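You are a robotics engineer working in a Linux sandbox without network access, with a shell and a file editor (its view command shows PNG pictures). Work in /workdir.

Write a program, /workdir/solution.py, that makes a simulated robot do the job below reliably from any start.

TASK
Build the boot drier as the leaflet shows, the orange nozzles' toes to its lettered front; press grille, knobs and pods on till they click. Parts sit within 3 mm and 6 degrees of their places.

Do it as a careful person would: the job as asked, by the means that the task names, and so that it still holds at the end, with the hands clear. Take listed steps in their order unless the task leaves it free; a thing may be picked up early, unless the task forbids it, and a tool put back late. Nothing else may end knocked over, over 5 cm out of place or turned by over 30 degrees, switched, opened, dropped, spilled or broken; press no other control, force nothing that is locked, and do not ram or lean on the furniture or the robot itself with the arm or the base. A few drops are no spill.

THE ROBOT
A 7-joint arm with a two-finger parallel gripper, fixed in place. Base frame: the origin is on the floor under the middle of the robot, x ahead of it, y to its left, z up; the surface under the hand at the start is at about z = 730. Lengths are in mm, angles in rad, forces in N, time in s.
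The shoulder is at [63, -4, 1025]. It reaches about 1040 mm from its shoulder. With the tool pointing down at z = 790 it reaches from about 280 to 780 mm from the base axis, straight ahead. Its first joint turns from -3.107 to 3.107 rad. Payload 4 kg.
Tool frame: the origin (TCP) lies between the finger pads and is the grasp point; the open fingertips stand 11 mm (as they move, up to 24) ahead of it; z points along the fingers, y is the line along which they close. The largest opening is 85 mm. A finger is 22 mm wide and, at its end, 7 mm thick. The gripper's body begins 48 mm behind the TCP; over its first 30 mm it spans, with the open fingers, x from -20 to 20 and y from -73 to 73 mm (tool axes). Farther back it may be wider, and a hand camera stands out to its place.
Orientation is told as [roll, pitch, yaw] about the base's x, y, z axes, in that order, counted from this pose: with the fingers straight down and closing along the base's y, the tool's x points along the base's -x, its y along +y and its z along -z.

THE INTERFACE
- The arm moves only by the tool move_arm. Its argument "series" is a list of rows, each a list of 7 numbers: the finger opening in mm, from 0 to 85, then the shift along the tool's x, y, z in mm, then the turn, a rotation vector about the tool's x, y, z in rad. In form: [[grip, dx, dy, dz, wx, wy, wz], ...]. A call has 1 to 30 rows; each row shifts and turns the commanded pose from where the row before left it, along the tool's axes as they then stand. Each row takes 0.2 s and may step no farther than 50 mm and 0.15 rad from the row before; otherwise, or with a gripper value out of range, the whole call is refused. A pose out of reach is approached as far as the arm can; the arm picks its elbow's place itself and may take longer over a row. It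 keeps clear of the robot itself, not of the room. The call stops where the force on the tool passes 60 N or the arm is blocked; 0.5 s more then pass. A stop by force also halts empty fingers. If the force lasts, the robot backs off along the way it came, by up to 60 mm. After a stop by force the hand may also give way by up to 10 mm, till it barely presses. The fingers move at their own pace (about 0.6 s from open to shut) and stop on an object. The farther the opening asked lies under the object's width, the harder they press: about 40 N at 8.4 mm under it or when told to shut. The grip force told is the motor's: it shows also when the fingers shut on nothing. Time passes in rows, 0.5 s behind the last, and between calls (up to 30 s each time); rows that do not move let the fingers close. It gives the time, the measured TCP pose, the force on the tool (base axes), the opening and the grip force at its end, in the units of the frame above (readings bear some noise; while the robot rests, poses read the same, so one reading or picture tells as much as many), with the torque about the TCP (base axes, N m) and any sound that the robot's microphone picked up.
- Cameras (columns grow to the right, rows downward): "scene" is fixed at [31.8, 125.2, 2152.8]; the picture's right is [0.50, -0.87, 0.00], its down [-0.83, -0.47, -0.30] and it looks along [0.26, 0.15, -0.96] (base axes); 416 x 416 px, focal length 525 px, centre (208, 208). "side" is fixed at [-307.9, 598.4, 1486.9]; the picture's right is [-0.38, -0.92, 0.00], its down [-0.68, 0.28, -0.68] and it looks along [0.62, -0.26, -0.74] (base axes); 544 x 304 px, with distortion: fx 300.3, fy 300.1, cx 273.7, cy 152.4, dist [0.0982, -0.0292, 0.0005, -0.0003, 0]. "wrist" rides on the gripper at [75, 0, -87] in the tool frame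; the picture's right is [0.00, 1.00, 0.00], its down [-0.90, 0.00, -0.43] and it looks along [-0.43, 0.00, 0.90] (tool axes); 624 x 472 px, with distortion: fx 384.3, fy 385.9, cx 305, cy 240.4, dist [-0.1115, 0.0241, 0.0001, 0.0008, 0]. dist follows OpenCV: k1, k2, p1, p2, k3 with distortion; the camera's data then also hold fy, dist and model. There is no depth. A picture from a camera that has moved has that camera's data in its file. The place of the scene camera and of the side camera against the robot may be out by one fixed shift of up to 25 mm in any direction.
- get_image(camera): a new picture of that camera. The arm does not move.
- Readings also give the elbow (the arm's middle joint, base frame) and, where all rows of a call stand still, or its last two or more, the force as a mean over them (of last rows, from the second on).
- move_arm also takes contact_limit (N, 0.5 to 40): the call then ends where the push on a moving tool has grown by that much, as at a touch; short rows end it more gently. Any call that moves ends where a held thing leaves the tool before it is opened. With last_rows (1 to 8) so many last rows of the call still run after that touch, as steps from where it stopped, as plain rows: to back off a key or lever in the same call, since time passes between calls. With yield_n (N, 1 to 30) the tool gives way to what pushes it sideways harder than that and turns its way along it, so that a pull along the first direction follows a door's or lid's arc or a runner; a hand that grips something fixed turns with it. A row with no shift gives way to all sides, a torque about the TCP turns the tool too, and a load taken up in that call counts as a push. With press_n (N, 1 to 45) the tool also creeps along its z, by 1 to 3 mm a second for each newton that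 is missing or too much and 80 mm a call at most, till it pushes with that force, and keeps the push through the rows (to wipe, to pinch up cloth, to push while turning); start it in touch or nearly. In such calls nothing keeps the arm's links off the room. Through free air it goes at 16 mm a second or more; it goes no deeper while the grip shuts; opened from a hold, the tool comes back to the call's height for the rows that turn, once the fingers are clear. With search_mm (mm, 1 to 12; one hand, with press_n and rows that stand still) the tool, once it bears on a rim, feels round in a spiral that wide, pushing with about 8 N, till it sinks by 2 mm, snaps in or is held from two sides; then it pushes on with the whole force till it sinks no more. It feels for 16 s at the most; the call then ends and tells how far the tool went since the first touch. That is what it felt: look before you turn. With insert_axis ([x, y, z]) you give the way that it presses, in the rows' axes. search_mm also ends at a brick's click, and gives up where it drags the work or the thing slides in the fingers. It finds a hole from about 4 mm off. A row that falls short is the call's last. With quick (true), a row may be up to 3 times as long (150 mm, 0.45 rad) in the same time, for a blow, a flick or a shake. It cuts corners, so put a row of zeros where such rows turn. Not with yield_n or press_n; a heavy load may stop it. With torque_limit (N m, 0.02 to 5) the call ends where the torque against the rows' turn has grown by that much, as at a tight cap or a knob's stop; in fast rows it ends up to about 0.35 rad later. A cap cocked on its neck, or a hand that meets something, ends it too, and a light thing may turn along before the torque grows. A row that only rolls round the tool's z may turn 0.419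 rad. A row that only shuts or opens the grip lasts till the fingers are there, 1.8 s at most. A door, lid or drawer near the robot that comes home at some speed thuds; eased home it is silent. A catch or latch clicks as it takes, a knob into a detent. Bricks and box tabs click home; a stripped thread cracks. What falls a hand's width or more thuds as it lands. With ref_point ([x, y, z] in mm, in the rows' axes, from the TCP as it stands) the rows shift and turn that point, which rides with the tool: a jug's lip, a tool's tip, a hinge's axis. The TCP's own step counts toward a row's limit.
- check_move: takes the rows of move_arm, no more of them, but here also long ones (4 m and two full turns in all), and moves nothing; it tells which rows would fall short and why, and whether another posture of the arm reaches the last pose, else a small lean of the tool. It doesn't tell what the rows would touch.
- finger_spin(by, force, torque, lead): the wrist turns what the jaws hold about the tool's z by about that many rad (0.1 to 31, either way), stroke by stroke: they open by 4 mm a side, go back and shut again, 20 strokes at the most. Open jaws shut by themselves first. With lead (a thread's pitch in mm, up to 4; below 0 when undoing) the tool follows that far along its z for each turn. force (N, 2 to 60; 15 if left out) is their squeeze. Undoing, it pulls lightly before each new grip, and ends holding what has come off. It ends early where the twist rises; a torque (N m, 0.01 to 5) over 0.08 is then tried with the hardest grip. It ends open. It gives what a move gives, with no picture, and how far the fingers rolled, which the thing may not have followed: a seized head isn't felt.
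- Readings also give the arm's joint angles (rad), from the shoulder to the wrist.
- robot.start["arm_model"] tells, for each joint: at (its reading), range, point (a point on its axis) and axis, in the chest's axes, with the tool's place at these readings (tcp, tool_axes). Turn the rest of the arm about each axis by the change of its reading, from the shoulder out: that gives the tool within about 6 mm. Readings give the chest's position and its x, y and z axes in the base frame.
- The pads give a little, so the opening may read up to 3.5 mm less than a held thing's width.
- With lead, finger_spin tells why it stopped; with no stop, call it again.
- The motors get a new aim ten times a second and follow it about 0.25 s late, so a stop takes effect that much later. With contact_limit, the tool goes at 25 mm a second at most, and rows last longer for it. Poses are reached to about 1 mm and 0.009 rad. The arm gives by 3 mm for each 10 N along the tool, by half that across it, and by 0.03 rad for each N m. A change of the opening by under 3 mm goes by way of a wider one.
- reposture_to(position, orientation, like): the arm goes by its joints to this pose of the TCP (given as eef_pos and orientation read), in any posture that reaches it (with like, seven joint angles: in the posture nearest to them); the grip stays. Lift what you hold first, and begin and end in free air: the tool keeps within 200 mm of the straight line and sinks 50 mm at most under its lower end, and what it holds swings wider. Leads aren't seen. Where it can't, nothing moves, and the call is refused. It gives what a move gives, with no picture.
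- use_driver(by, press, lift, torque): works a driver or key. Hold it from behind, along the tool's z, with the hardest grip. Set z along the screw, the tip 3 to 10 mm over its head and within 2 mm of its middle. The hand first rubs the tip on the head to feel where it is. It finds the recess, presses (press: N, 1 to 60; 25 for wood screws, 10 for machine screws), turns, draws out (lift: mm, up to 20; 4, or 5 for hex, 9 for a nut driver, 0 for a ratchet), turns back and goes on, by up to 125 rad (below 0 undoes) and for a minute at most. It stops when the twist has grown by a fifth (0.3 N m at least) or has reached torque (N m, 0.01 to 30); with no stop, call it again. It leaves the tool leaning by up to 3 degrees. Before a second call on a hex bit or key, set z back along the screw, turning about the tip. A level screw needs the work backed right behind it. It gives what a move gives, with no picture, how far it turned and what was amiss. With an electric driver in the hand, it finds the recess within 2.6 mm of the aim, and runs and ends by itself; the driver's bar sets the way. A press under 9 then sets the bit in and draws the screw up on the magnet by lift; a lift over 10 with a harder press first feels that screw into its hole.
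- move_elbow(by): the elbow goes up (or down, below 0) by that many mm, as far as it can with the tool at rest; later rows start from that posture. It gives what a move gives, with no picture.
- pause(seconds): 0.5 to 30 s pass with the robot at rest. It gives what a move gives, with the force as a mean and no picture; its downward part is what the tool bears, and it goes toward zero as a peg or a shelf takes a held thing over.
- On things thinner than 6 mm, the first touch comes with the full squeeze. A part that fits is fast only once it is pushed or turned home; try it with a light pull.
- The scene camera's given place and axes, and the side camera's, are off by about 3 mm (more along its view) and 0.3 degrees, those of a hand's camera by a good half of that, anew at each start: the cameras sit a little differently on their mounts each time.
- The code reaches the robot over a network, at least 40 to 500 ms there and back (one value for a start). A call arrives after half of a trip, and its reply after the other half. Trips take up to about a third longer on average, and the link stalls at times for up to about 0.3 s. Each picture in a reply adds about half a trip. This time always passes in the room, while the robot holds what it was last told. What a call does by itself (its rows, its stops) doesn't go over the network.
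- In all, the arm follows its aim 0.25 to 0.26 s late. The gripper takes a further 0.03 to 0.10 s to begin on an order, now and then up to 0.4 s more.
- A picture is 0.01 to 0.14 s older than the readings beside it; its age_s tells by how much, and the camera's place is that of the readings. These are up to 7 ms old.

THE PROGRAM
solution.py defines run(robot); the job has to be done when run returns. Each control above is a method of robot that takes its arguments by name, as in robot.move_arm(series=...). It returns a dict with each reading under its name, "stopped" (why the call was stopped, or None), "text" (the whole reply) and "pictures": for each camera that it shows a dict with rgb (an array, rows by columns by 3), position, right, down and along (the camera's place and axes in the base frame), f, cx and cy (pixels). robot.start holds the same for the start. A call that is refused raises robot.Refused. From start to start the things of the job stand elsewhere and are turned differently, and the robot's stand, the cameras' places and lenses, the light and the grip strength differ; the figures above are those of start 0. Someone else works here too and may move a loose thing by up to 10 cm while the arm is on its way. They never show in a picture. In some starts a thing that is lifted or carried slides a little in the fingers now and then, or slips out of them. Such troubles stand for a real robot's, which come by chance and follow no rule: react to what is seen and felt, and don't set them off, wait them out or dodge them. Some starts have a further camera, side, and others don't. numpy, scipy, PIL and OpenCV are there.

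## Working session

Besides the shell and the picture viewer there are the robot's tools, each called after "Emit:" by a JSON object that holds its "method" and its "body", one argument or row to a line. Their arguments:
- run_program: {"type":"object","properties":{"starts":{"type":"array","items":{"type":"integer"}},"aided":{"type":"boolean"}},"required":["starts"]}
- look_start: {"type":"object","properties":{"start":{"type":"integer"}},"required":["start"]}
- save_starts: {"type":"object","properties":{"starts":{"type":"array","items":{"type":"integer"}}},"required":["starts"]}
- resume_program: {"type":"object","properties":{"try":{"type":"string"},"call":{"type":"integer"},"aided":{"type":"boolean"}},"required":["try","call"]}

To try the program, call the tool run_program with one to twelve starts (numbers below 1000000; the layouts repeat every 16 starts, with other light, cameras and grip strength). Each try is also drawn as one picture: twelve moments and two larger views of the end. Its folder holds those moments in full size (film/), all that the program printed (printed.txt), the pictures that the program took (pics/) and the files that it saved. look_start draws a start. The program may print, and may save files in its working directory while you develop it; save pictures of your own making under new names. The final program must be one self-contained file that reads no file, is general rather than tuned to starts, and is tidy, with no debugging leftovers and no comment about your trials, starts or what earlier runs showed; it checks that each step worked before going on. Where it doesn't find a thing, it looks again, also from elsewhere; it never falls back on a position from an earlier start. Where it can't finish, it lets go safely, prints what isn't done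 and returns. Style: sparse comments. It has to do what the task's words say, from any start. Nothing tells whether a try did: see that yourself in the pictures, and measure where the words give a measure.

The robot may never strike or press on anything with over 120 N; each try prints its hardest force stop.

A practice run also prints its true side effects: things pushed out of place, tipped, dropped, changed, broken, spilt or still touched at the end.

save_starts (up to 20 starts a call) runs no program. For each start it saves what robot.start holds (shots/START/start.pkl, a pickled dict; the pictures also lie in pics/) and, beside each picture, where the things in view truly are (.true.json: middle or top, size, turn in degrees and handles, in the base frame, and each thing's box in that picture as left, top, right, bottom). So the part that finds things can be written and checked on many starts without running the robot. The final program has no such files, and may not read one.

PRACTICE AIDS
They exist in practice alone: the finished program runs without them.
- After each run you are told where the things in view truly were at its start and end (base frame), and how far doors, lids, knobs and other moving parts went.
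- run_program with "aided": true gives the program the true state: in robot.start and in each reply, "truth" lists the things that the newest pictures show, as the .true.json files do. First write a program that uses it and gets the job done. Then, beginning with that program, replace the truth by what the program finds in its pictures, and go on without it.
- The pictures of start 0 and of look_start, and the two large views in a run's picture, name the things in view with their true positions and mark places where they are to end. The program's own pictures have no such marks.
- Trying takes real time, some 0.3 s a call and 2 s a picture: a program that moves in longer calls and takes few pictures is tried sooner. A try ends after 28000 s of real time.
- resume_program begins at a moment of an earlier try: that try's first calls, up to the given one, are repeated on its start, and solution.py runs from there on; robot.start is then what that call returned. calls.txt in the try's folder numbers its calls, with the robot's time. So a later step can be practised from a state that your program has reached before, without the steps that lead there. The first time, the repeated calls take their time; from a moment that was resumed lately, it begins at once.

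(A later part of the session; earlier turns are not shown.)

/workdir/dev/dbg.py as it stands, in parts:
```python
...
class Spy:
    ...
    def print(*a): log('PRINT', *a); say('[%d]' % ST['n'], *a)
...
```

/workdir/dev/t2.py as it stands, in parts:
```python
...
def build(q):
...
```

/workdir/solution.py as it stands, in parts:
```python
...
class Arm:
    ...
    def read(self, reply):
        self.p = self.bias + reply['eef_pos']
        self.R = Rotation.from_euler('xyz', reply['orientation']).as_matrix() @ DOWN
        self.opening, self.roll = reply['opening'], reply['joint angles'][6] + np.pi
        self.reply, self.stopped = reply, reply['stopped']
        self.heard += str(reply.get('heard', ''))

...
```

```bash
cd /workdir; sed -n 926,1455p solution.py
```

```text
# ---------------------------------------------------------------- moving

UPPER_ARM, FOREARM, WRIST = 420.8, 314.3, 310.0


class Trouble(Exception):
    pass


class Arm:
    def __init__(self, robot):
        self.robot, self.grip, self.width, self.heard = robot, 85.0, None, ''
        self.bias, self.sightings = np.zeros(3), 0
        joints = np.array(robot.start['arm_model']['point'])
        self.shoulder = np.array([*joints[0, :2], joints[1, 2]]) + robot.start['chest position']
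        self.read(robot.start)

    def read(self, reply):
        self.p = self.bias + reply['eef_pos']
        self.R = Rotation.from_euler('xyz', reply['orientation']).as_matrix() @ DOWN
        self.opening, self.roll = reply['opening'], reply['joint angles'][6] + np.pi
        self.reply, self.stopped = reply, reply['stopped']
        self.heard += str(reply.get('heard', ''))

    def agree(self, p):
        """Learns the offset between the readings and the tool's place as the camera's data give it."""
        self.sightings += 1
        change = (p - self.p) / min(self.sightings, 6)
        self.bias, self.p = self.bias + change, self.p + change

    def rest(self):
        self.read(self.robot.pause(seconds=0.5))
        self.check_hold()

    def azimuth(self, p):
        return np.arctan2(p[1] - self.shoulder[1], p[0] - self.shoulder[0])

    def links(self, p, R):
        """With the elbow up: the wrist's place from the shoulder, the level way out to it, the forearm's direction."""
        wrist = p - WRIST * R[:, 2] - self.shoulder
        reach, out = norm(wrist), wrist * [1, 1, 0] / norm(wrist[:2])
        slope = angle(Z, wrist) + np.arccos(np.clip((reach ** 2 + FOREARM ** 2 - UPPER_ARM ** 2)
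                                                    / (2 * reach * FOREARM), -1, 1))
        return wrist, out, out * np.sin(slope) + Z * np.cos(slope)

    def posture(self, p, R):
        """The wrist's distance and bend, the forearm's twist, the hand's roll and the elbow's lead."""
        wrist, out, forearm = self.links(p, R)
        hinge, elbow = cross(forearm, R[:, 2]), wrist - FOREARM * forearm
        roll = np.arctan2(cross(R[:, 1], hinge) @ R[:, 2], hinge @ R[:, 1]) % TAU
        return norm(wrist), angle(forearm, R[:, 2]), angle(cross(Z, out), hinge), roll, elbow @ out

    def forearm_room(self, p, R, bodies):
        """The forearm's least distance from the bodies, allowing for an elbow that swings aside."""
        if (p - WRIST * R[:, 2])[2] > TABLE_Z + 325:
            return 60
        (wrist, _, forearm), back = self.links(p, R), np.arange(40, 250, 40)
        tall = [body for body in bodies if not isinstance(body.shape, Kind) or body.p[2] > TABLE_Z + 50]
        return (distance(tall, self.shoulder + wrist - np.outer(back, forearm)) - 42 - 0.3 * back).min()

    def strain(self, p, R):
        """How awkward a pose is for the arm; infinite where it is out of reach."""
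        reach, bend, twist, roll, lead = self.posture(p, R)
        if not (250 < reach < 730 and 0.3 < bend < 1.95 and twist < 1.7 and abs(roll - np.pi) < 2.65):
            return np.inf
        return max(0, reach - 700, 280 - reach, 60 - lead) / 30 + max(0, abs(roll - np.pi) - 2.1) * 2 + 0.3 * twist

    def straighten(self):
        """Raises an elbow that has drifted aside, and brings back a shoulder that has turned over."""
        azimuth = self.azimuth(self.p - WRIST * self.R[:, 2])
        lead, aside, _ = (self.reply['elbow'] - self.shoulder) @ upright(azimuth)
        with contextlib.suppress(self.robot.Refused):
            if lead > 60 and self.reply['joint angles'][1] < 0:
                self.call(self.rows([(self.p + max(0, TABLE_Z + 370 - self.p[2]) * Z, self.R)]))
                self.rest()
                like = [float(q) for q in (azimuth, 0.6, 0, 1.2, 0, 1.4, self.posture(self.p, self.R)[3] - np.pi)]
                self.read(self.robot.reposture_to(position=self.reply['eef_pos'],
                                                  orientation=self.reply['orientation'], like=like))
            elif abs(aside) > 125:
                self.read(self.robot.move_elbow(by=200))

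    def polar(self, p, R, roll):
        """A pose as azimuth, radius, height, yaw and tilt about the arm's first axis, the yaw nearest to roll."""
        azimuth = self.azimuth(p)
        R = upright(-azimuth) @ R @ DOWN
        axis = cross(Z, R[:, 2])
        tilt = axis / (norm(axis) + 1e-12) * angle(Z, R[:, 2])
        yaw = roll + wrap(rotvec(turn(-tilt) @ R)[2] - roll)
        return np.array([azimuth, norm((p - self.shoulder)[:2]), p[2], yaw, tilt[0], tilt[1]])

    def pose(self, polar):
        """The inverse of polar, drawn in or out to where the wrist reaches."""
        azimuth, radius, z, yaw, *tilt = polar
        R = upright(azimuth) @ turn([*tilt, 0]) @ upright(yaw) @ DOWN
        p = np.array([*(self.shoulder + upright(azimuth) @ X * radius)[:2], z])
        wrist = p - WRIST * R[:, 2] - self.shoulder
        near, far = (np.sqrt(max(limit ** 2 - wrist[2] ** 2, 1)) for limit in (250, 730))
        p[:2] += wrist[:2] * (np.clip(norm(wrist[:2]), near, far) / norm(wrist[:2]) - 1)
        return p, R

    def arc(self, p, R, stops=((0, 0), (1, 0)), veer=0.0):
        """Poses that swing about the arm's first axis to a goal, by way of stops (share of the way, least height)."""
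        a, b = self.polar(self.p, self.R, self.roll), self.polar(p, R, self.posture(p, R)[3])
        marks, poses = [a], []
        for share, level in stops:
            marks.append(a + (b - a) * share + [veer, 0, 0, 0, 0, 0])
            marks[-1][2] = max(level, a[2] if share < 1 else b[2])
        for u, v in zip(marks, marks[1:] + [b]):
            d = v - u
            n = max(norm([d[0] * max(u[1], v[1]), d[1], d[2]]) / 42, (abs(d[0] + d[3]) + norm(d[4:])) / 0.13)
            if n > 0.02:
                poses += [self.pose(w) for w in np.linspace(u, v, int(n) + 2)[1:]] + [self.pose(v)]
        return poses + [(p, R)]

    def rows(self, poses, step=48.0):
        rows, (p0, R0) = [], (self.p, self.R)
        for p, R in poses:
            shift, spin = p - p0, rotvec(R0.T @ R)
            n = int(max(norm(shift) / step, norm(spin) / 0.145)) + 1
            for i in range(n):
                rows.append([float(v) for v in (self.grip, *(shift / n @ R0 @ turn(spin * i / n)), *(spin / n))])
            p0, R0 = p, R
        return rows

    def call(self, rows, **options):
        try:
            self.read(self.robot.move_arm(series=rows, **options))
        except self.robot.Refused as refusal:
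            raise Trouble(refusal)
        if self.width and 'left the tool' in str(self.stopped):
            self.rest()
        self.check_hold()

    def check_hold(self):
        if self.width and self.opening < self.width - 7:
            self.width = None
            raise Trouble('it slipped out of the fingers')

    def follow(self, poses, step=48.0):
        rows = self.rows(poses, step)
        for i in range(0, len(rows), 30):
            self.call(rows[i:i + 30])
            if self.stopped:
                raise Trouble(self.stopped)
        p, R = poses[-1]
        if norm(p - self.p) > 15 or norm(rotvec(self.R.T @ R)) > 0.06:
            raise Trouble('the arm fell short')

    def shift(self, p, step=20.0):
        self.follow([(p, self.R)] * 2, step)

    def feel(self, p, limit, R=None, step=5.0):
        """Goes slowly toward a place and tells whether something was touched on the way."""
        rows = self.rows([(p, self.R if R is None else R)], max(step, norm(p - self.p) / 28))
        self.call(rows, contact_limit=limit)
        return self.stopped is not None

    def search(self):
        """Feels round on a rim for the way down."""
        self.call([[self.grip] + [0.0] * 6] * 2, press_n=10, search_mm=5, insert_axis=(-self.R[2]).tolist())
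        self.feel(self.p - 3 * Z, 4)

    def wipe(self, stroke):
        self.call(self.rows([(self.p, self.R)] * 3 + [(self.p + stroke, self.R)], 4), press_n=6)

    def fingers(self, grip):
        self.grip, self.width = float(grip), None
        self.call([[self.grip] + [0.0] * 6] * 2)


def clearance(points, p, R, bodies):
    """The least distance from the bodies, up to 60 mm, of points that ride with the tool."""
    points = points @ R.T + p
    low, high = points.min(0) - 160, points.max(0) + 160
    near = [b for b in bodies if not isinstance(b.shape, Kind) or ((b.p > low) & (b.p < high)).all()]
    return min(distance(near, points).min(), 60)


def crowding(points, p, R, bodies):
    """A cost for little room about the hand, infinite where it would touch."""
    if clearance(points, p, R, bodies) < 1.5:
        return np.inf
    return (max(0, 9 - clearance(points, p + 6 * Z, R, bodies)) / 3) ** 2


def cheapest(options, extra, patience=400, enough=400):
    """The option (cost, ...) with the least sum of its cost and extra(*rest), as (sum, result of extra)."""
    best = (np.inf, None)
    for cost, *rest in sorted(options, key=lambda option: option[0])[:patience]:
        if cost >= best[0] - 0.15 or not enough:
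            break
        more, result = extra(*rest)
        enough -= int(more < np.inf)
        if cost + more < best[0]:
            best = (cost + more, result)
    return best

# ---------------------------------------------------------------- planning

class Slot:
    """A place in the assembly: the foot's seat in the base's frame and the height at which it first engages."""

    def __init__(self, label, kind, at, seat, mouth, on=None, shoulder=None):
        self.label, self.kind, self.at, self.seat, self.mouth = label, kind, at, seat, mouth
        self.on, self.shoulder = on, shoulder

    def body(self, world):
        p = world.base.world([*self.at, self.seat])
        if self.on in world.placed:
            p[:2] = world.placed[self.on].p[:2]
        return Body(self.kind, p, upright(rotvec(world.base.R)[2] - np.pi / 2))


def leaflet_steps():
    sides = ('left', 'right')
    names = [f'{row} {side}' for row in ('rear', 'front') for side in sides]
    risers = [Slot(f'{name} riser', RISER, at, 0, 20) for name, at in zip(names, REAR + FRONT)]
    extensions = [Slot(f'{side} extension', EXTENSION, s.at, 75, 95, s) for side, s in zip(sides, risers)]
    return ([Slot('blue knob', BLUE_KNOB, TIME, 0, 12.5), Slot('red knob', RED_KNOB, HEAT, 0, 12.5),
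             Slot('filter', FILTER, (0, 0), 0, 9.5)]
            + [Slot(f'{side} pod', POD, at, 0, 12) for side, at in zip(sides, SOCKETS)]
            + [Slot('grille', GRILLE, (0, 0), 0, 18)] + risers
            + [Slot(f'{name} cup', CUP, s.at, 26, 95, s, shoulder=75) for name, s in zip(names, risers)]
            + extensions + [Slot(f'{side} cone', CONE, s.at, 75, 95, s) for side, s in zip(sides, risers[2:])]
            + [Slot(f'{side} boot', BOOT, s.at, 130, 150, s) for side, s in zip(sides, extensions)])


class Grasp:
    """A way to take a part: its pose in the tool's frame, the opening to come with, and where it is to go."""

    def __init__(self, part, hold, width, opening, back):
        self.part, self.hold, self.width, self.opening, self.back = part, hold, width, opening, back
        self.goal, self.direct = None, False

    def pose(self, back=0.0):
        p, R = self.part.holder(self.hold)
        return p - back * R[:, 2], R


def floor_poses(hold, width, stance):
    """How a held part can be left on a floor at the origin: standing (stance 0), lying (1) or upside down (2).

    Each pose comes with the hand's lean; a round part left aslant rocks onto its foot.
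    """
    kind, poses = hold.shape, []
    slant = 0.45 * np.arctan2(2 * kind.radius, kind.height)
    for lean in ([0, slant, -slant][:3 if kind.round else 1], [kind.lying, -kind.lying], [np.pi] * kind.round)[stance]:
        part = Body(kind, np.zeros(3), turn((Y if kind.round else X) * lean))
        part.p -= [*part.middle[:2], part.world(kind.corners)[:, 2].min()]
        p, R = part.holder(hold)
        if R[2, 2] < -0.45 and (hand_points(width, width) @ R[2]).min() + p[2] > 1.5:
            poses.append((np.arccos(min(-R[2, 2], 1)), part))
    return poses


Grip = collections.namedtuple('Grip', 'cost hold width tips leans')


@functools.lru_cache(maxsize=None)
def grips_for(kind):
    """The ways to hold a kind of part, each with the least lean of the hand that leaves it in each stance."""
    ways, grips = [], []
    for rank, grip in enumerate(kind.grips):
        spins = [0] if kind.round else np.arange(24) * TAU / 24 if rank else (0, np.pi)
        ways += [(2 * (rank > 0), upright(spin) @ turn(Y * tilt), 0, *grip)
                 for spin in spins for tilt in np.arange(48) * TAU / 48]
    if kind.round and kind.height < 76:  # by its two ends, also off its axis
        ways += [(3 + abs(aside) / 4, turn(Y * np.pi / 2) @ upright(side * np.pi / 2), aside, kind.height / 2,
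                  kind.height, 4) for side in (-1, 1) for aside in (-6, 0, 6)]
    for cost, R, aside, site, width, depth in ways:
        for less in range(0, depth, 3):
            hold = Body(kind, [aside, 0, tip_ahead(width) - depth + less] - site * (R @ DOWN)[2], (R @ DOWN).T)
            if hold.distance(hand_points(width + 4, width)).min() > 0.5:
                leans = [min([lean for lean, _ in floor_poses(hold, width, stance)], default=np.inf)
                         for stance in range(3)]
                tips = grid([-11, 11], [-width / 2 - 10, width / 2 + 10], [tip_ahead(width)]) - hold.p
                grips.append(Grip(cost + 0.3 * less, hold, width, tips, leans))
    return grips


class Planner:
    HOVER, RELEASE = 14, 14
    TILTS = np.vstack([np.zeros(3), CIRCLE[::6] * 0.22, CIRCLE[::6] * 0.44])

    def __init__(self, arm, world):
        self.arm, self.world = arm, world

    def effort(self, p, R, others):
        cost = self.arm.strain(p, R)
        return cost if cost < np.inf and self.arm.forearm_room(p, R, others) > 0 else np.inf

    @staticmethod
    def grips_on(part):
        """The grips that come to a part from above, as (cost, part turned about its axis, grip)."""
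        grips, turns = grips_for(part.shape), [part.R]
        if part.shape.round:
            level = part.R.T @ cross(Z, part.R[:, 2])
            first = np.arctan2(-level[0], level[1]) if norm(level) > 0.1 else 0.0
            turns = [part.R @ upright(first + spin) for spin in np.arange(24) * TAU / 24]
        ups = np.einsum('gij,tj->tgi', [grip.hold.R for grip in grips], np.array(turns)[:, 2])
        leans, slopes = np.arccos(np.clip(-ups[..., 2], -1, 1)), np.abs(ups[..., 1])
        tips = np.einsum('tgi,gki->tgk', ups, [grip.tips for grip in grips]).min(2)
        above = tips > (part.shape.corners @ part.R[2]).min() + 1
        parts = [Body(part.shape, part.p, R) for R in turns]
        return [(grips[g].cost + 1.5 * leans[t, g] + 3 * slopes[t, g], parts[t], grips[g])
                for t, g in np.argwhere((leans < 1.07) & (slopes < 0.62) & above)]

    def reach_for(self, part, grip, others):
        """The cost of coming to a grip, with the grasp."""
        (p, R), width = part.holder(grip.hold), grip.width
        top = max(self.world.tray.p[2] + 103, part.world(part.shape.corners)[:, 2].max() + 22)
        back = np.clip((top - p[2]) / -R[2, 2] + 25, 55, 135)
        cost = max(self.effort(q, R, others) for q in (p, p - back * R[:, 2], p + 45 * Z))
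        best = (np.inf, None)
        for spare, extra in ((6, 2), (10, 0.7), (18, 0)) if cost < np.inf else ():
            opening = min(width + spare, 85)
            points = hand_points(opening, width)
            total = cost + extra + crowding(points, p, R, others)
            if total == np.inf:
                break
            on_the_way = (p - k * R[:, 2] for k in (10, 22, 0.6 * back, back))
            if total < best[0] and all(clearance(points, q, R, others) > 2 and clearance(points, q, R, [part]) > 0.5
                                       for q in on_the_way):
                best = (total, Grasp(part, grip.hold, width, opening, back))
        return best

    def leave_cost(self, goal, hold, width, rise, others):
        p, R = goal.holder(hold)
        cost = max(self.effort(q, R, others) for q in (p, p + rise * Z, p - 70 * R[:, 2]))
        if cost == np.inf or R[2, 2] > -0.45 or clearance(hand_points(width, width), p, R, others) < 0.8:
            return np.inf, None
        points = hand_points(min(width + self.RELEASE, 85), width)
        if any(clearance(points, p - back * R[:, 2], R, others) < 3 for back in (35, 70)):
            return np.inf, None
        return cost + crowding(points, p, R, others), goal

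    def seat(self, slot, hold, width, others, slack):
        """The best turn of a held part in its slot, if the hand stays higher by slack."""
        seat, hold, options = slot.body(self.world), Body(slot.kind, hold.p + slack * Z, hold.R), []
        for spin in np.arange(16) * TAU / 16 if slot.kind.round else [0]:
            goal = Body(slot.kind, seat.p, upright(spin) @ seat.R)
            p, R = goal.holder(hold)
            options.append((norm((p + R @ CAMERA - self.world.base.p)[:2]) / 200, goal))
        rise = slot.mouth - slot.seat + self.HOVER + 10
        return cheapest(options, lambda goal: self.leave_cost(goal, hold, width, rise, others))

    def free_spots(self, part, others, shun):
        """Roomy places on the tray for a part, each with a cost."""
        tray = self.world.tray
        a, b, _ = tray.shape.solids[0][1] - 50
        spots = tray.world(grid(np.arange(-a, a, 20), np.arange(-b, b, 20), [0]))
        room = distance([body for body in others if body is not tray and body is not self.world.table], spots + 12 * Z)
        room = np.minimum(room, distance(shun, spots) - 90) - np.hypot(*part.shape.corners[:, :2].T).max()
        cost = np.abs(norm((spots - self.arm.shoulder)[:, :2]) - 470) / 90 + norm(spots - part.p) / 400
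        cost, chosen = cost + np.maximum(0, 75 - room) / 14, []
        for i in np.argsort(cost):
            if room[i] > 12 and len(chosen) < 20 and all(norm(spots[i] - spot) > 55 for _, spot in chosen):
                chosen.append((cost[i], spots[i]))
        return chosen

    def onward(self, part, stance, others, patience=40):
        """The cost of taking a part up so that it can be left in a better stance."""
        options = [option for option in self.grips_on(part) if min(option[2].leans[:stance]) < 0.95]
        return cheapest(options, lambda turned, grip: self.reach_for(turned, grip, others), patience, 3)[0]

    def rest(self, hold, width, spots, stance, others, known):
        """The best pose on a free spot in which to leave a held part for a better grasp; known caches onward."""
        kind, options = hold.shape, []
        for (lean, part), (cost, spot), spin in itertools.product(floor_poses(hold, width, stance), spots,
                                                                  np.arange(12) * TAU / 12):
            goal, out = part.carried(spot, upright(spin)), upright(self.arm.azimuth(spot)) @ X
            if not stance:
                cost += 2 * goal.lean if kind.round else 2 * max(0, goal.R[:, 0] @ out + 0.3)
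            options.append((cost + 2 * lean ** 2, goal))

        def check(goal):
            if distance(others, goal.world(kind.corners) + 16 * Z).min() < 12:
                return np.inf, None
            key = (*goal.p.round(), *goal.R[:, 2 if kind.round else 0].round(1))
            cost = known.get(key, 0) + self.leave_cost(goal, hold, width, 45, others)[0]
            if stance and cost < np.inf and key not in known:
                known[key] = self.onward(goal, stance, others) / 2
                cost += known[key]
            return cost, goal

        return cheapest(options, check, 800, 10)

    def berth(self, hold, width, others):
        """A pose in which to be rid of a held part: in the best stance, else turned as it is."""
        part = hold.carried(self.arm.p, self.arm.R)
        spots = self.free_spots(part, others, [])
        if not spots:
            raise Trouble('there is no room to put it down')
        lowest = min(part.world(part.shape.corners)[:, 2].min(),
                     (hand_points(width, width) @ self.arm.R[2]).min() + self.arm.p[2])
        part.p = part.p + spots[0][1] - [*part.middle[:2], lowest]
        return next(filter(None, (self.rest(hold, width, spots, stance, others, {})[1] for stance in range(3))), part)

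    def grasp(self, part, slot, failed=(), shun=()):
        """Plans to take a part straight to its slot, if any, or else to where it can be taken up better."""
        others, known = self.world.bodies(without=part), {}
        grips, spots = self.grips_on(part), self.free_spots(part, others, shun)
        starts, ends = {}, {}

        def whole(i, stance):
            _, turned, grip = grips[i]
            if i not in starts:
                starts[i] = self.reach_for(turned, grip, others)
            cost, grasp = starts[i]
            if grasp is None:
                return np.inf, None
            key = (grip.hold, stance)
            if key not in ends:
                ends[key] = (self.seat(slot, grip.hold, grip.width, others, -1.2 * slot.kind.clicks) if stance is None
                             else self.rest(grip.hold, grip.width, spots, stance, others, known))
            grasp = copy.copy(grasp)
            grasp.goal, grasp.direct = ends[key][1], stance is None
            p, R = grasp.pose()
            cost += 3 * sum(norm(p - q) < 30 and abs(R[:, 1] @ Q[:, 1]) > 0.9 for q, Q in failed)
            return cost + ends[key][0] + 0.08 * abs(self.arm.posture(p, R)[3] - self.arm.roll), grasp

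        best = (np.inf, None)
        for stance, price in [(None, 0)] * bool(slot) + [(0, 9), (1, 20), (2, 31)]:
            if best[0] > price + 4:
                options = []
                for i, (cost, _, grip) in enumerate(grips):
                    tilt = angle(grip.hold.R[:, 2], -Z)
                    if stance is None and tilt < 0.55 and (grip.cost < 2 or not part.shape.clicks):
                        options.append((cost + 2.5 * tilt, i, stance))
                    elif stance is not None and grip.leans[stance] < np.inf:
                        options.append((price + cost + grip.leans[stance] ** 2, i, stance))
                found = cheapest(options, whole, 1500, 150 if stance is None else 20)
                best = found if found[0] < best[0] else best
        return best

    def ways_out(self, part, others):
        """The directions and lengths by which a part can slide to where it is easy to grasp, the shortest first."""
        world, corners = self.world, part.world(part.shape.corners) + 3 * Z
        least, ways = min(distance(others, corners).min(), 1) - 1, CIRCLE[::3] @ world.base.R.T

        def handy(shift):
            return self.onward(Body(part.shape, part.p + shift, part.R), 3, others, 2000) < 9

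        for length in range(20, 460, 20):
            ways = [way for way in ways if distance(others, corners + way * length).min() > least - 0.05 * length
                    and world.on_table((part.middle + way * (length + 40))[:2])
                    and world.floor(part.middle + way * (length + 15)) > world.floor(part.middle) - 20]
            yield from ((way, length) for way in ways if handy(way * length) and handy(way * length * 1.1))

    def shove(self, part, last):
        """Plans a stroke of the shut fingers that moves a hemmed-in part, from behind it or else on its top."""
        others, points, options = self.world.bodies(without=part), hand_points(0, 0), []
        corners, floor = part.world(part.shape.corners), self.world.floor(part.middle)
        top = corners[corners[:, 2] > corners[:, 2].max() - 2]
        top = np.r_[(top.min(0) + top.max(0))[:2] / 2, corners[:, 2].max()]
        tilts = np.vstack([self.TILTS, CIRCLE[::6] * 0.11])
        for way, length in itertools.islice(self.ways_out(part, others), 10):
            rear = part.middle + way * (((corners - part.middle) @ way).min() - 18)
            rolls = part.shape.round * norm(cross(part.R[:, 2], way)[2:]) ** 2
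            tips = [(z / 20, [*rear[:2], floor + z], min(length + 15, 60), True) for z in (5, 15)
                    if floor + z < top[2] - 5] + [(8 - 6 * rolls, top, 30, False)]
            for (cost, tip, stroke, behind), tilt, yaw in itertools.product(tips, tilts, np.arange(8) * TAU / 8):
                R = upright(np.arctan2(way[1], way[0])) @ turn(tilt) @ upright(yaw) @ DOWN
                cost += length / 50 + 3 * norm(tilt) + abs(np.sin(2 * yaw)) + 8 * (way @ last < 0)
                options.append((cost, tip - R[:, 2] * tip_ahead(0), R, way * stroke, behind))

        def check(p, R, stroke, behind):
            cost = 0
            for share, rise in itertools.product((0, 0.5, 1), (0, 20, 45)):
                q = p + share * stroke + rise * Z
                cost = max(cost, self.effort(q, R, others) + crowding(points, q, R, others))
                if cost == np.inf or (behind and not share and clearance(points, q, R, [part]) < 2):
                    return np.inf, None
            return cost, (p, R, stroke, behind)

        return cheapest(options, check, 5000)[1]

    def vantage(self, target, sight, span):
        """A clear pose from which the camera sees a target from span away, along about that sight."""
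        arm, options, points = self.arm, [], hand_points(85, 85)
        bodies, azimuth = self.world.bodies(), arm.azimuth(target)
        for tilt, yaw, extra in itertools.product(self.TILTS, np.arange(1, 12) * TAU / 12, (0, 50)):
            R = upright(azimuth) @ turn(tilt) @ upright(yaw) @ DOWN
            cost = 3 * angle(R @ SIGHT, sight) + 0.4 * norm(tilt) + extra / 70 + 0.1 * abs(yaw - arm.roll)
            options.append((cost, target - R @ (SIGHT * (span + extra) + CAMERA), R))

        def check(p, R):
            cost, line = arm.strain(p, R), np.linspace(target, p + R @ CAMERA, 12)[2:]
            if cost == np.inf or clearance(points, p, R, bodies) < 20 or p[2] < self.world.tray.p[2] + 105:
                return np.inf, None
            return 0.4 * cost + 3 * (distance(bodies, line).min() < 0), (p, R)

        return cheapest(options, check)[1]

    def route(self, p, R, points, laden):
        """The lowest arc to a pose that keeps the points of hand and load clear; a load is raised late."""
        arm, bodies = self.arm, self.world.bodies()
        low = min(p[2], arm.p[2])
        if norm((p - arm.p)[:2]) > 45 or norm(rotvec(arm.R.T @ R)) > 0.5:
            low = max(low, self.world.tray.p[2] + 108 - min((points @ Q[2]).min() for Q in (R, arm.R)))

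        def room_at(q, Q):
            return min(clearance(points, q, Q, bodies), arm.forearm_room(q, Q, bodies) + 15)

        def lack(poses):
            run = np.cumsum([norm(a[0] - b[0]) + 60 * norm(rotvec(a[1].T @ b[1]))
                             for a, b in zip([(arm.p, arm.R)] + poses, poses)])
            wanted = np.minimum(20, np.minimum(first + 0.2 * run, last + 0.2 * (run[-1] - run)) - 2)
            room = np.array([room_at(*pose) for pose in poses])
            return np.maximum(wanted - room, 0).sum() if (room > np.minimum(wanted, 0)).all() else np.inf

        first, last = room_at(arm.p, arm.R), room_at(p, R)
        tried, inward = [], np.sign(arm.azimuth(self.world.tray.p) - arm.azimuth(p))
        for veer, level in itertools.product((0, 0.15 * inward), low + np.arange(0, 300, 25)):
            poses = arm.arc(p, R, [(0, level), (1, level)], veer)
            tried.append((lack(poses) + 60 * abs(veer), poses))
            if tried[-1][0] == 60 * abs(veer):
                break
        cost, poses = min(tried, key=lambda way: way[0])
        if cost == np.inf:
            raise Trouble('there is no clear way')
        late = laden and cost == 0 and level > max(low, arm.p[2]) + 40
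        for share in (0.8, 0.6, 0.4, 0.2) if late else ():
            lower = arm.arc(p, R, [(0, low), (share, low), (share, level), (1, level)])
            if lack(lower) == 0:
                return lower
        return poses
```

```bash
cd /workdir; sed -n 1454,1902p solution.py
```

```text
# ---------------------------------------------------------------- the job

class Job:
    def __init__(self, robot):
        self.robot, self.arm, self.eye = robot, Arm(robot), Eye()
        self.steps, self.failed, self.blocked = leaflet_steps(), [], []
        self.jams, self.bumps, self.combs, self.stroke = 0, 0, 0, np.zeros(3)
        self.world = self.planner = self.sector = None
        self.hold = self.held_view = None

    def todo(self):
        return [slot for slot in self.steps if self.world is None or slot not in self.world.placed]

    def uncovered(self):
        """The filled slots whose parts can still be taken off."""
        tops = {slot.at: slot for slot in self.steps if slot in self.world.placed}
        return [slot for slot in tops.values() if not slot.kind.clicks]

    def held(self):
        return self.hold.carried(self.arm.p, self.arm.R)

    def hand(self, opening):
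        points = hand_points(round(opening), round(opening))
        return np.vstack([points, self.hold.world(self.hold.shape.corners)]) if self.hold else points

    def go(self, p, R, grip=85.0):
        """Travels to a pose; empty fingers take the given opening as soon as there is room."""
        arm = self.arm
        arm.straighten()
        if self.world is None:
            return arm.follow(arm.arc(p, R))
        if not self.hold and grip != arm.grip:
            rises = [rise for rise in range(0, 200, 15)
                     if clearance(self.hand(grip), arm.p + rise * Z, arm.R, self.world.parts()) > 8]
            if rises and rises[0]:
                self.go(arm.p + rises[0] * Z, arm.R, arm.grip)
            arm.grip = grip
        arm.follow(self.planner.route(p, R, self.hand(arm.width or arm.grip), bool(self.hold)))

    # ---- looking

    def look(self):
        self.arm.rest()
        view = View(self.robot.get_image(camera='wrist')['pictures']['wrist'], self.eye, self.arm.opening)
        self.arm.agree(view.hand[0])
        return view

    def look_from(self, poses):
        views = []
        for pose in filter(None, poses):
            self.go(*pose)
            views.append(self.look())
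        return views

    def find_sector(self, tray):
        """The azimuths to sweep: over the tray if it is known, else over the felt that the overhead camera shows."""
        if tray:
            a, b, _ = tray.shape.solids[0][1]
            spots = tray.world(grid(np.arange(-a, a, 10), np.arange(-b, b, 10), [0]))
        else:
            view = View(self.robot.get_image(camera='scene')['pictures']['scene'], Eye())
            rows, columns = np.nonzero(ndimage.binary_erosion(felt_mask(view.rgb), np.ones((3, 3))))
            if len(rows) < 500:
                return self.arm.azimuth(self.arm.p) + np.array([-0.6, 0.6])
            spots = view.on_plane(np.c_[columns, rows], TABLE_Z + TRAY_HEIGHT)
            spots = spots[norm(spots - np.median(spots, 0)) < 640]
        return np.percentile(self.arm.azimuth(spots.T), [0.5, 99.5]) + [0.18, -0.18]

    def stations(self, radius=560):
        """Poses high over the table, there and back again with the camera on the other side."""
        azimuths = np.linspace(*self.sector, 5)
        stops = [(a, np.pi / 2) for a in azimuths] + [(a, 1.5 * np.pi) for a in azimuths[::-1]]
        return [((self.arm.shoulder + upright(azimuth) @ X * radius) * [1, 1, 0] + (TABLE_Z + 370) * Z,
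                 upright(azimuth + yaw) @ turn(Y * 0.15) @ DOWN)
                for azimuth, yaw in (stops if self.arm.roll < np.pi else stops[::-1])]

    def comb(self):
        """Closer views of the whole table, from another side each time."""
        tray, (a, b, _) = self.world.tray, self.world.tray.shape.solids[0][1]
        sight = tray.R @ upright(2.4 * self.combs) @ turn(X * 0.4 * (self.combs > 0)) @ -Z
        self.combs += 1
        return self.look_from(self.planner.vantage(tray.world([x, y, 0]), sight, 280)
                              for y, way in ((-b - 20, 1), (0, -1), (b + 40, 1))
                              for x in np.linspace(-a - 60, a + 60, 7)[::way])

    def close_views(self, part):
        axis = part.R[:, 2]
        heading = np.arctan2(axis[1], axis[0]) if part.lean > 0.2 else self.arm.azimuth(part.p)
        return self.look_from(self.planner.vantage(part.middle, upright(heading + a) @ turn(Y * 0.65) @ -Z, 190)
                              for a in (0, np.pi / 2, np.pi))

    def get_bearings(self):
        """Finds tray and base, calibrates the camera on them and finds the parts."""
        views, base, self.sector = [], None, self.find_sector(None)
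        for radius in (560, 470, 620):
            views += self.look_from(self.stations(radius))
            felt = np.vstack([np.log(v.smooth + 8)[felt_mask(v.rgb) & (v.open > 0)][::20] for v in views])
            self.eye.felt = np.median(felt, 0) if len(felt) > 1000 else None
            tray = None if self.eye.felt is None else find_tray(views)
            base = tray and find_base(views, tray)
            swept, self.sector = self.sector, self.find_sector(tray)
            if base and np.abs(self.sector - swept).max() < 0.3:
                break
            for view in views:
                view.cache.clear()
        if not base:
            raise Trouble('the base is nowhere to be seen')
        self.world = World(views, tray, calibrate(base, views))
        self.planner = Planner(self.arm, self.world)
        self.take_stock(views)

    def follow_base(self, views, hiding=()):
        """Keeps up with a nudged base; tells whether the views show it about where it was."""
        world = self.world
        before = settle_base(world.base, views, world, hiding, ())
        after = settle_base(world.base, views, world, hiding, (12, 8, 5, 3, 2) if before.score < 0.6 else ())
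        studs = np.c_[FRONT + REAR, np.zeros(4)]
        if after.score > max(before.score + 0.12, 0.4) and norm(after.world(studs) - before.world(studs)).max() > 2.2:
            world.move_base(after)
        return max(before.score, after.score) > 0.3

    def regain_base(self):
        """Takes views of the whole table, and finds the base in them wherever it now stands."""
        world, views = self.world, self.look_from(self.stations())
        if not self.follow_base(views):
            base = spot_base(views, world.tray, world.placed)
            base = base and settle_base(base, views, world, (), (8, 6, 4, 3, 2, 2))
            if not base or base.score < 0.33:
                raise Trouble('the base is nowhere to be seen')
            world.move_base(base)
        return views

    def take_stock(self, views, seeds=()):
        """Finds the parts that are still needed, combing the table if the views lack some."""
        world = self.world
        for more in (list, self.comb):
            views = views + more()
            wanted = collections.Counter(slot.kind for slot in self.todo())
            wanted.subtract(part.shape for part in world.loose)
            find_parts(+wanted, seeds, views, world, world.tray.p, 620)
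            if len(world.loose) >= len(self.todo()):
                break

    def survey(self):
        """Looks anew at the base, at what is on its posts, and at the loose parts."""
        world, views, todo = self.world, self.regain_base(), self.todo()
        on_posts = [self.inspect(slot) for slot in self.uncovered() if not self.sits(slot, views, 1.0)]
        on_posts += [self.inspect(slot) for slot in todo
                     if slot.kind is todo[0].kind and find_on_post(slot, views, world).score > LIKELY]
        seeds, world.loose = world.loose, [part for part in on_posts if part]
        self.take_stock(views, seeds)

    def sits(self, slot, views, limit):
        part = find_on_post(slot, views, self.world)
        return part.score > LIKELY and misfit(part, slot.body(self.world)) < limit

    def inspect(self, slot):
        """Settles from close views whether a slot is filled; a part that sits amiss on it is loose, and returned."""
        world, seat = self.world, slot.body(self.world)
        world.placed[slot] = seat
        part = find_on_post(slot, self.close_views(seat), world)
        if part.score > LIKELY and misfit(part, seat) < 0.8 and not slot.kind.clicks:
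            return None
        del world.placed[slot]
        if part.score > LIKELY:
            part.examined = part.score > SURE
            world.loose.append(part)
            return part

    def examine(self, part):
        """Looks closely at a loose part."""
        world, views = self.world, self.close_views(part)
        if views:
            world.loose.remove(part)
            centred = part.seen_from(part.middle, np.eye(3))
            seeds = [centred.carried(part.middle, turn(tilt)) for tilt in (np.zeros(3), *CIRCLE[::12] * 0.44)]
            found = find_parts({part.shape: 1}, seeds, views, world, part.middle, 70, close=True)
            if not found:
                world.ghosts.append(part)
                raise Trouble(f'the {part.shape.name} is not where it was')
            part = found[0]
        part.examined = True
        return part

    # ---- handling

    def choose(self, slot):
        """The handiest loose part for a slot, with its grasp if there is one; what lies on the base comes first."""
        world, plans = self.world, []
        parts = list(filter(world.on_base, world.loose)) or [part for part in world.loose if part.shape is slot.kind]
        for part in sorted(parts, key=lambda part: (not world.stands(part), norm(part.p - world.base.p))):
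            if world.doubts(part) and not part.examined:
                part = self.examine(part)
            plans.append((*self.planner.grasp(part, slot if part.shape is slot.kind else None, self.failed), part))
            if plans[-1][0] < 9:
                break
        if not plans:
            raise Trouble(f'no {slot.kind.name} is to be seen')
        return min(plans, key=lambda plan: plan[0])[1:]

    def shove(self, part):
        """Moves a part some way toward the open; tells whether there was a way."""
        arm, plan = self.arm, not self.post_of(part) and self.planner.shove(part, self.stroke)
        if plan:
            p, R, self.stroke, behind = plan
            self.go(p + 45 * Z, R, 0)
            arm.fingers(0)
            if not arm.feel(p + 6 * Z, 6):
                touched = arm.feel(p if behind else p - 8 * Z, 4, step=2)
                if behind and not touched:
                    arm.feel(p + self.stroke, 6)
                elif touched and not behind:
                    arm.wipe(self.stroke)
            part.p = part.p + (arm.p - p) * [1, 1, 0] * (0.9 if behind else 0.6)
            part.score, part.examined = 0.0, False
            arm.shift(arm.p + 45 * Z)
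        return bool(plan)

    def make_room(self, part):
        """Sets a neighbour of a part aside; tells whether there was one to take."""
        world = self.world
        slots = {world.placed[slot]: slot for slot in self.uncovered() if world.on_base(part)}
        column = part.middle + np.outer([0, 50, 100], Z)
        gaps = {other: other.distance(column).mean() for other in [*world.loose, *slots]}
        for other in sorted(gaps, key=gaps.get):
            grasp = other is not part and gaps[other] < 150 and self.planner.grasp(other, None, self.failed, [part])[1]
            if grasp:
                if other in slots:
                    world.loose.append(world.placed.pop(slots[other]))
                self.carry(grasp, other, None)
                return True
        return False

    def unjam(self, part):
        """Helps the hand get at a hemmed-in part, mostly by shoving it."""
        self.jams, self.bumps = self.jams + 1, 0
        if not any(remedy(part) for remedy in (self.shove, self.make_room)[::1 if self.jams % 4 else -1]):
            raise Trouble(f'the {part.shape.name} is out of reach')

    def post_of(self, part):
        """The empty slot that a part is on or over, if any."""
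        return next((slot for slot in self.todo()
                     if slot.kind is part.shape and norm((slot.body(self.world).p - part.p)[:2]) < 20), None)

    def pick(self, grasp, part):
        """Takes a part, unless the last look at it calls for a closer one first."""
        arm, world, name = self.arm, self.world, part.shape.name
        self.go(*grasp.pose(grasp.back), grasp.opening)
        view, screens = self.look(), world.screens(part)
        seen = sight_part(grasp.part, view, screens)
        odd = seen.score < 0.5 or norm(seen.p - part.p) > 2.5 or looks_flipped(seen, [view], screens)
        if odd and seen.score > 0.25 and not part.examined:
            self.examine(part)
            return False
        if seen.score < 0.25 or norm(seen.p - part.p) > 4:
            part.examined = False
            raise Trouble(f'the {name} is not where it was')
        grasp.part = seen
        p, R = grasp.pose()
        self.failed.append((p, R))
        arm.follow([grasp.pose(grasp.back)] * 2)
        for back in (16, 6, 0):
            if arm.feel(p - back * R[:, 2], 5, R if back > 6 else None):
                self.bumps += 1
                raise Trouble(f'the fingers met something on the way to the {name}')
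        arm.fingers(0)
        if abs(arm.opening - grasp.width + 0.7) > 3:
            arm.fingers(grasp.opening)
            raise Trouble(f'the fingers missed the {name}')
        self.held_view = self.look()
        self.hold, arm.width = measure_hold(grasp, self.held_view, world), arm.opening
        world.loose.remove(part)
        if not self.lift():
            raise Trouble(f'the {name} is stuck')
        return True

    def lift(self):
        """Raises the held part off its floor or its post, if it comes."""
        part = self.held()
        slot = self.post_of(part)
        rise = self.world.base.p[2] + slot.mouth + Planner.HOVER - part.p[2] if slot else 30
        return rise < 2 or not self.arm.feel(self.arm.p + rise * Z, 7)

    def track(self):
        """Measures anew how the held part sits in the fingers, and tells how far it has slid."""
        view, hold = self.look(), self.hold
        self.hold, self.held_view = track_hold(hold, self.held_view, view), view
        return norm(self.hold.p - hold.p)

    def hover(self, goal, height):
        p, R = goal.holder(self.hold)
        self.go(p + height * Z, R)
        return self.track()

    def lower(self, goal, height, limit=6.0, align=False):
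        """Takes the held part's foot to a height above a goal; tells whether it touched something first."""
        R = goal.holder(self.hold)[1] if align else self.arm.R
        shift = goal.p + height * Z - R @ self.hold.p - self.arm.p
        shift[:2] *= max(0.4, 1 - 0.6 / (norm(shift[:2]) + 1e-6))  # a small error is mostly the arm's scatter
        return self.arm.feel(self.arm.p + shift, limit, R)

    def line_up(self, slot):
        """Brings the held part just above its slot, and returns the pose in which it is to end."""
        world, kind = self.world, slot.kind
        for _ in range(4):
            slack = 0 if kind.clicks else 4  # loose fits may sink home by themselves
            goal = self.planner.seat(slot, self.hold, round(self.arm.width), world.bodies(), slack)[1]
            if goal is None:
                raise Trouble(f'the {kind.name} sits badly in the fingers')
            slid = self.hover(goal, slot.mouth - slot.seat + Planner.HOVER)
            if not self.follow_base([self.held_view], [self.held()]):
                self.regain_base()
                self.hover(Body(kind, slot.body(world).p, goal.R), slot.mouth - slot.seat + Planner.HOVER)
            if slid < 2 and norm(slot.body(world).p - goal.p) < 0.1:
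                return goal
        raise Trouble(f'the {kind.name} could not be lined up')

    def push_home(self, slot, goal):
        """Lowers the held part onto its seat, feeling for the way where it bears on a rim."""
        def hangs(above):
            return 'snap' not in arm.heard and self.held().p[2] > goal.p[2] + above

        arm, mouth = self.arm, slot.mouth - slot.seat
        arm.heard = ''
        for ledge, stop in [(mouth, 0)] if slot.shoulder is None else [(mouth, 58), (slot.shoulder - slot.seat, 0)]:
            for above in (7, 4, 2):
                if self.lower(goal, ledge + above, align=above > 5):
                    break
            self.lower(goal, stop or -3)
            if hangs(stop + 2.5):
                self.track()
            if hangs(stop + 2.5):
                arm.search()
                self.lower(goal, stop or -3)
            if hangs((ledge + stop) / 2):
                return False
        if slot.kind.clicks and 'snap' not in arm.heard:
            arm.feel(arm.p - 14 * Z, 16, step=2)
        return 'snap' in arm.heard or not slot.kind.clicks

    def let_go(self):
        arm, part = self.arm, self.held()
        arm.fingers(min(arm.width + Planner.RELEASE + 2, 85))
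        self.hold = None
        behind = max(0, -((part.world(part.shape.corners) - arm.p) @ arm.R[:, 2]).min())
        arm.shift(arm.p - arm.R[:, 2] * (behind + 42))
        return part

    def insert(self, slot):
        """Fits the held part, lets go of it and checks how it sits."""
        world = self.world
        for _ in range(3):
            if self.push_home(slot, self.line_up(slot)) or not self.lift():
                break
            self.track()
        else:
            raise Trouble('it did not go home')
        part = self.let_go()
        seat = world.placed[slot] = slot.body(world)
        part = sight_placed(part, seat, self.look(), world.screens(seat))
        if part.score > 0.5 and misfit(part, seat) < 0.55:
            world.placed[slot] = part
        elif not slot.kind.clicks and not self.inspect(slot) and slot not in world.placed:
            raise Trouble('it did not stay in its place')

    def put_down(self, goal):
        self.hover(goal, 25)
        self.lower(goal, 8, 4, align=True)
        self.lower(goal, -8, 4)
        if (self.hand(self.arm.width) @ self.arm.R[2]).min() + self.arm.p[2] > self.world.tray.p[2] + 10:
            self.blocked.append(goal)
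            raise Trouble('something is in the way')
        self.world.loose.append(self.let_go())

    def carry(self, grasp, part, slot):
        if self.pick(grasp, part):
            if grasp.direct:
                self.insert(slot)
            else:
                self.put_down(grasp.goal)

    def attempt(self, slot):
        grasp, part = self.choose(slot)
        if grasp and self.bumps < 2:
            self.carry(grasp, part, slot)
        elif part.examined:
            self.unjam(part)
        else:
            self.examine(part)
        if slot in self.world.placed:
            self.failed, self.bumps, self.stroke = [], 0, np.zeros(3)

    def recover(self):
        """Gets the hand empty and clear."""
        arm, world = self.arm, self.world
        arm.rest()
        if not arm.width:
            self.hold = None
            if clearance(self.hand(arm.opening), arm.p, arm.R, world.parts()) < 20 or arm.p[2] < world.base.p[2] + 40:
                arm.shift(arm.p - arm.R[:, 2] * 60)
        elif self.lift():
            self.track()
            self.put_down(self.planner.berth(self.hold, round(arm.width), world.bodies() + self.blocked))
        else:
            self.let_go()

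    def work(self):
        self.get_bearings()
        rounds, upset = collections.Counter(), False
        while True:
            slot = next(iter(self.todo()), None)
            rounds[slot] += 1
            if rounds[slot] > 20:
                raise Trouble('too many setbacks')
            try:
                if slot and not upset:
                    self.attempt(slot)
                    continue
                if upset:
                    self.recover()
                self.survey()
                if not self.todo():
                    return
                upset = False
            except (Trouble, ValueError) as trouble:
                print(f'{slot.label if slot else "last look"}: {trouble}')
                upset = True

    def withdraw(self):
        """Ends with the hand empty and high over the table."""
        for _ in range(3 if self.world else 0):
            try:
                self.recover()
                return self.go(*self.stations()[0])
            except (Trouble, ValueError) as trouble:
                print('withdrawing:', trouble)


def run(robot):
    job = Job(robot)
    for stage in (job.work, job.withdraw):
        try:
            stage()
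        except Exception as trouble:
            print('Stopped:', trouble)
    left = ', '.join(slot.label for slot in job.todo())
    print(f'Not done: {left}.' if left else 'The boot drier is built.')
```

```bash
cd /workdir; cat dev/build.py; for f in src/*; do echo "== $f"; tail -c 60 $f | od -c | tail -4; head -3 $f; done; cat > /tmp/unused.py <<'E'
import ast,re,sys
s=open('/workdir/solution.py').read()
t=ast.parse(s)
names=set()
for n in ast.walk(t):
    if isinstance(n,(ast.FunctionDef,ast.ClassDef)): names.add(n.name)
    if isinstance(n,ast.Attribute) and isinstance(n.ctx,ast.Store): names.add(n.attr)
    if isinstance(n,ast.Name) and isinstance(n.ctx,ast.Store): names.add(n.id)
    if isinstance(n,ast.Import):
        for a in n.names: names.add(a.name)
for n in sorted(names):
    if len(re.findall(r'\b'+re.escape(n)+r'\b',s))<2: print('once',n)
for f in ast.walk(t):
    if isinstance(f,ast.FunctionDef):
        st={n.id for n in ast.walk(f) if isinstance(n,ast.Name) and isinstance(n.ctx,ast.Store)}|{a.arg for a in f.args.args}
        ld={n.id for n in ast.walk(f) if isinstance(n,ast.Name) and isinstance(n.ctx,ast.Load)}
        u=st-ld-{'_','self'}
        if u: print(f.name,u)
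E
python /tmp/unused.py
```

```text
import glob,sys
src=''.join(open(f).read() for f in sorted(glob.glob('/workdir/src/p[0-9]*.py')))
if 'final' not in sys.argv: src+=open('/workdir/dev/dbg.py').read()
for a in sys.argv[1:]:
    if a.endswith('.py'): src+=open(a).read()
open('/workdir/solution.py','w').write(src)
compile(src,'s','exec'); print(len(src.splitlines()),'lines')
== src/p1_shapes.py
0000020   *       [   s   i   d   e   ,       1   ]   ]   )  \n        
0000040           r   e   t   u   r   n       n   p   .   v   s   t   a
0000060   c   k   (   p   o   i   n   t   s   )  \n  \n
0000074
"""Builds the boot drier: surveys the table with the wrist camera, then picks, fits and checks each part."""
import collections
import contextlib
== src/p2_vision.py
0000020   h   a   p   e   (   l   e   n   (   a   x   i   s   )   ,    
0000040   l   e   n   (   a   x   i   s   )   ,       2   )       +    
0000060   c   e   n   t   r   e   [   :   2   ]  \n  \n
0000074

# ---------------------------------------------------------------- pictures

== src/p3_find.py
0000020   m   o   v   e   d   .   s   c   o   r   e       =       s   c
0000040   o   r   e   s   [   b   e   s   t   ]  \n                   r
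0000060   e   t   u   r   n       m   o   v   e   d  \n
0000074

# ---------------------------------------------------------------- finding things

== src/p4_move.py
0000020   e   s   t       =       (   c   o   s   t       +       m   o
0000040   r   e   ,       r   e   s   u   l   t   )  \n                
0000060   r   e   t   u   r   n       b   e   s   t  \n
0000074

# ---------------------------------------------------------------- moving

== src/p5_plan.py
0000020                                           r   e   t   u   r   n
0000040       l   o   w   e   r  \n                                   r
0000060   e   t   u   r   n       p   o   s   e   s  \n
0000074

# ---------------------------------------------------------------- planning

== src/p6_job.py
0000020   .   '       i   f       l   e   f   t       e   l   s   e    
0000040   '   T   h   e       b   o   o   t       d   r   i   e   r    
0000060   i   s       b   u   i   l   t   .   '   )  \n
0000074


# ---------------------------------------------------------------- the job
once numpy
```

```bash
cd /workdir; python - <<'E'
s=open('dev/build.py').read()
s=s.replace("src=''.join(open(f).read() for f in sorted(glob.glob('/workdir/src/p[0-9]*.py')))","src='\\n\\n\\n'.join(open(f).read().strip('\\n') for f in sorted(glob.glob('/workdir/src/p[0-9]*.py')))+'\\n'")
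open('dev/build.py','w').write(s)
E
python dev/build.py final; grep -n -B3 -A3 '^# ------' solution.py | head -70; md5sum solution.py; cp solution.py dev/final_032.py
```

```text
1904 lines
46-    return np.stack(np.meshgrid(*axes, indexing='ij'), -1).reshape(-1, len(axes)).astype(float)
47-
48-
49:# ---------------------------------------------------------------- shapes
50-
51-CIRCLE = np.array([[np.cos(a), np.sin(a), 0] for a in np.arange(48) * TAU / 48])
52-
--
202-    return best
203-
204-
205:# ---------------------------------------------------------------- the hand
206-
207-DOWN = np.diag([-1.0, 1.0, -1.0])
208-CAMERA, SIGHT = np.array([75, 0, -86.6]), turn(Y * -0.4455) @ Z
--
244-    return np.vstack(points)
245-
246-
247:# ---------------------------------------------------------------- pictures
248-
249-# Hues as (log R/G, log B/G) against the tray's felt; neutral things differ by their log brightness against it.
250-HUES = dict(felt=[(0, 0)], neutral=[(0.21, 0.12)], wood=[(0.42, -0.19), (0.32, -0.08), (0.47, -0.28)],
--
537-    return grid(axis, axis).reshape(len(axis), len(axis), 2) + centre[:2]
538-
539-
540:# ---------------------------------------------------------------- finding things
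541-
542-SURE, LIKELY = 0.66, 0.42
543-
--
925-    return moved
926-
927-
928:# ---------------------------------------------------------------- moving
929-
930-UPPER_ARM, FOREARM, WRIST = 420.8, 314.3, 310.0
931-
--
1123-    return best
1124-
1125-
1126:# ---------------------------------------------------------------- planning
1127-
1128-class Slot:
1129-    """A place in the assembly: the foot's seat in the base's frame and the height at which it first engages."""
--
1455-        return poses
1456-
1457-
1458:# ---------------------------------------------------------------- the job
1459-
1460-class Job:
1461-    def __init__(self, robot):
a1753f4248dcf1db35c625fbebfd4401  solution.py
```

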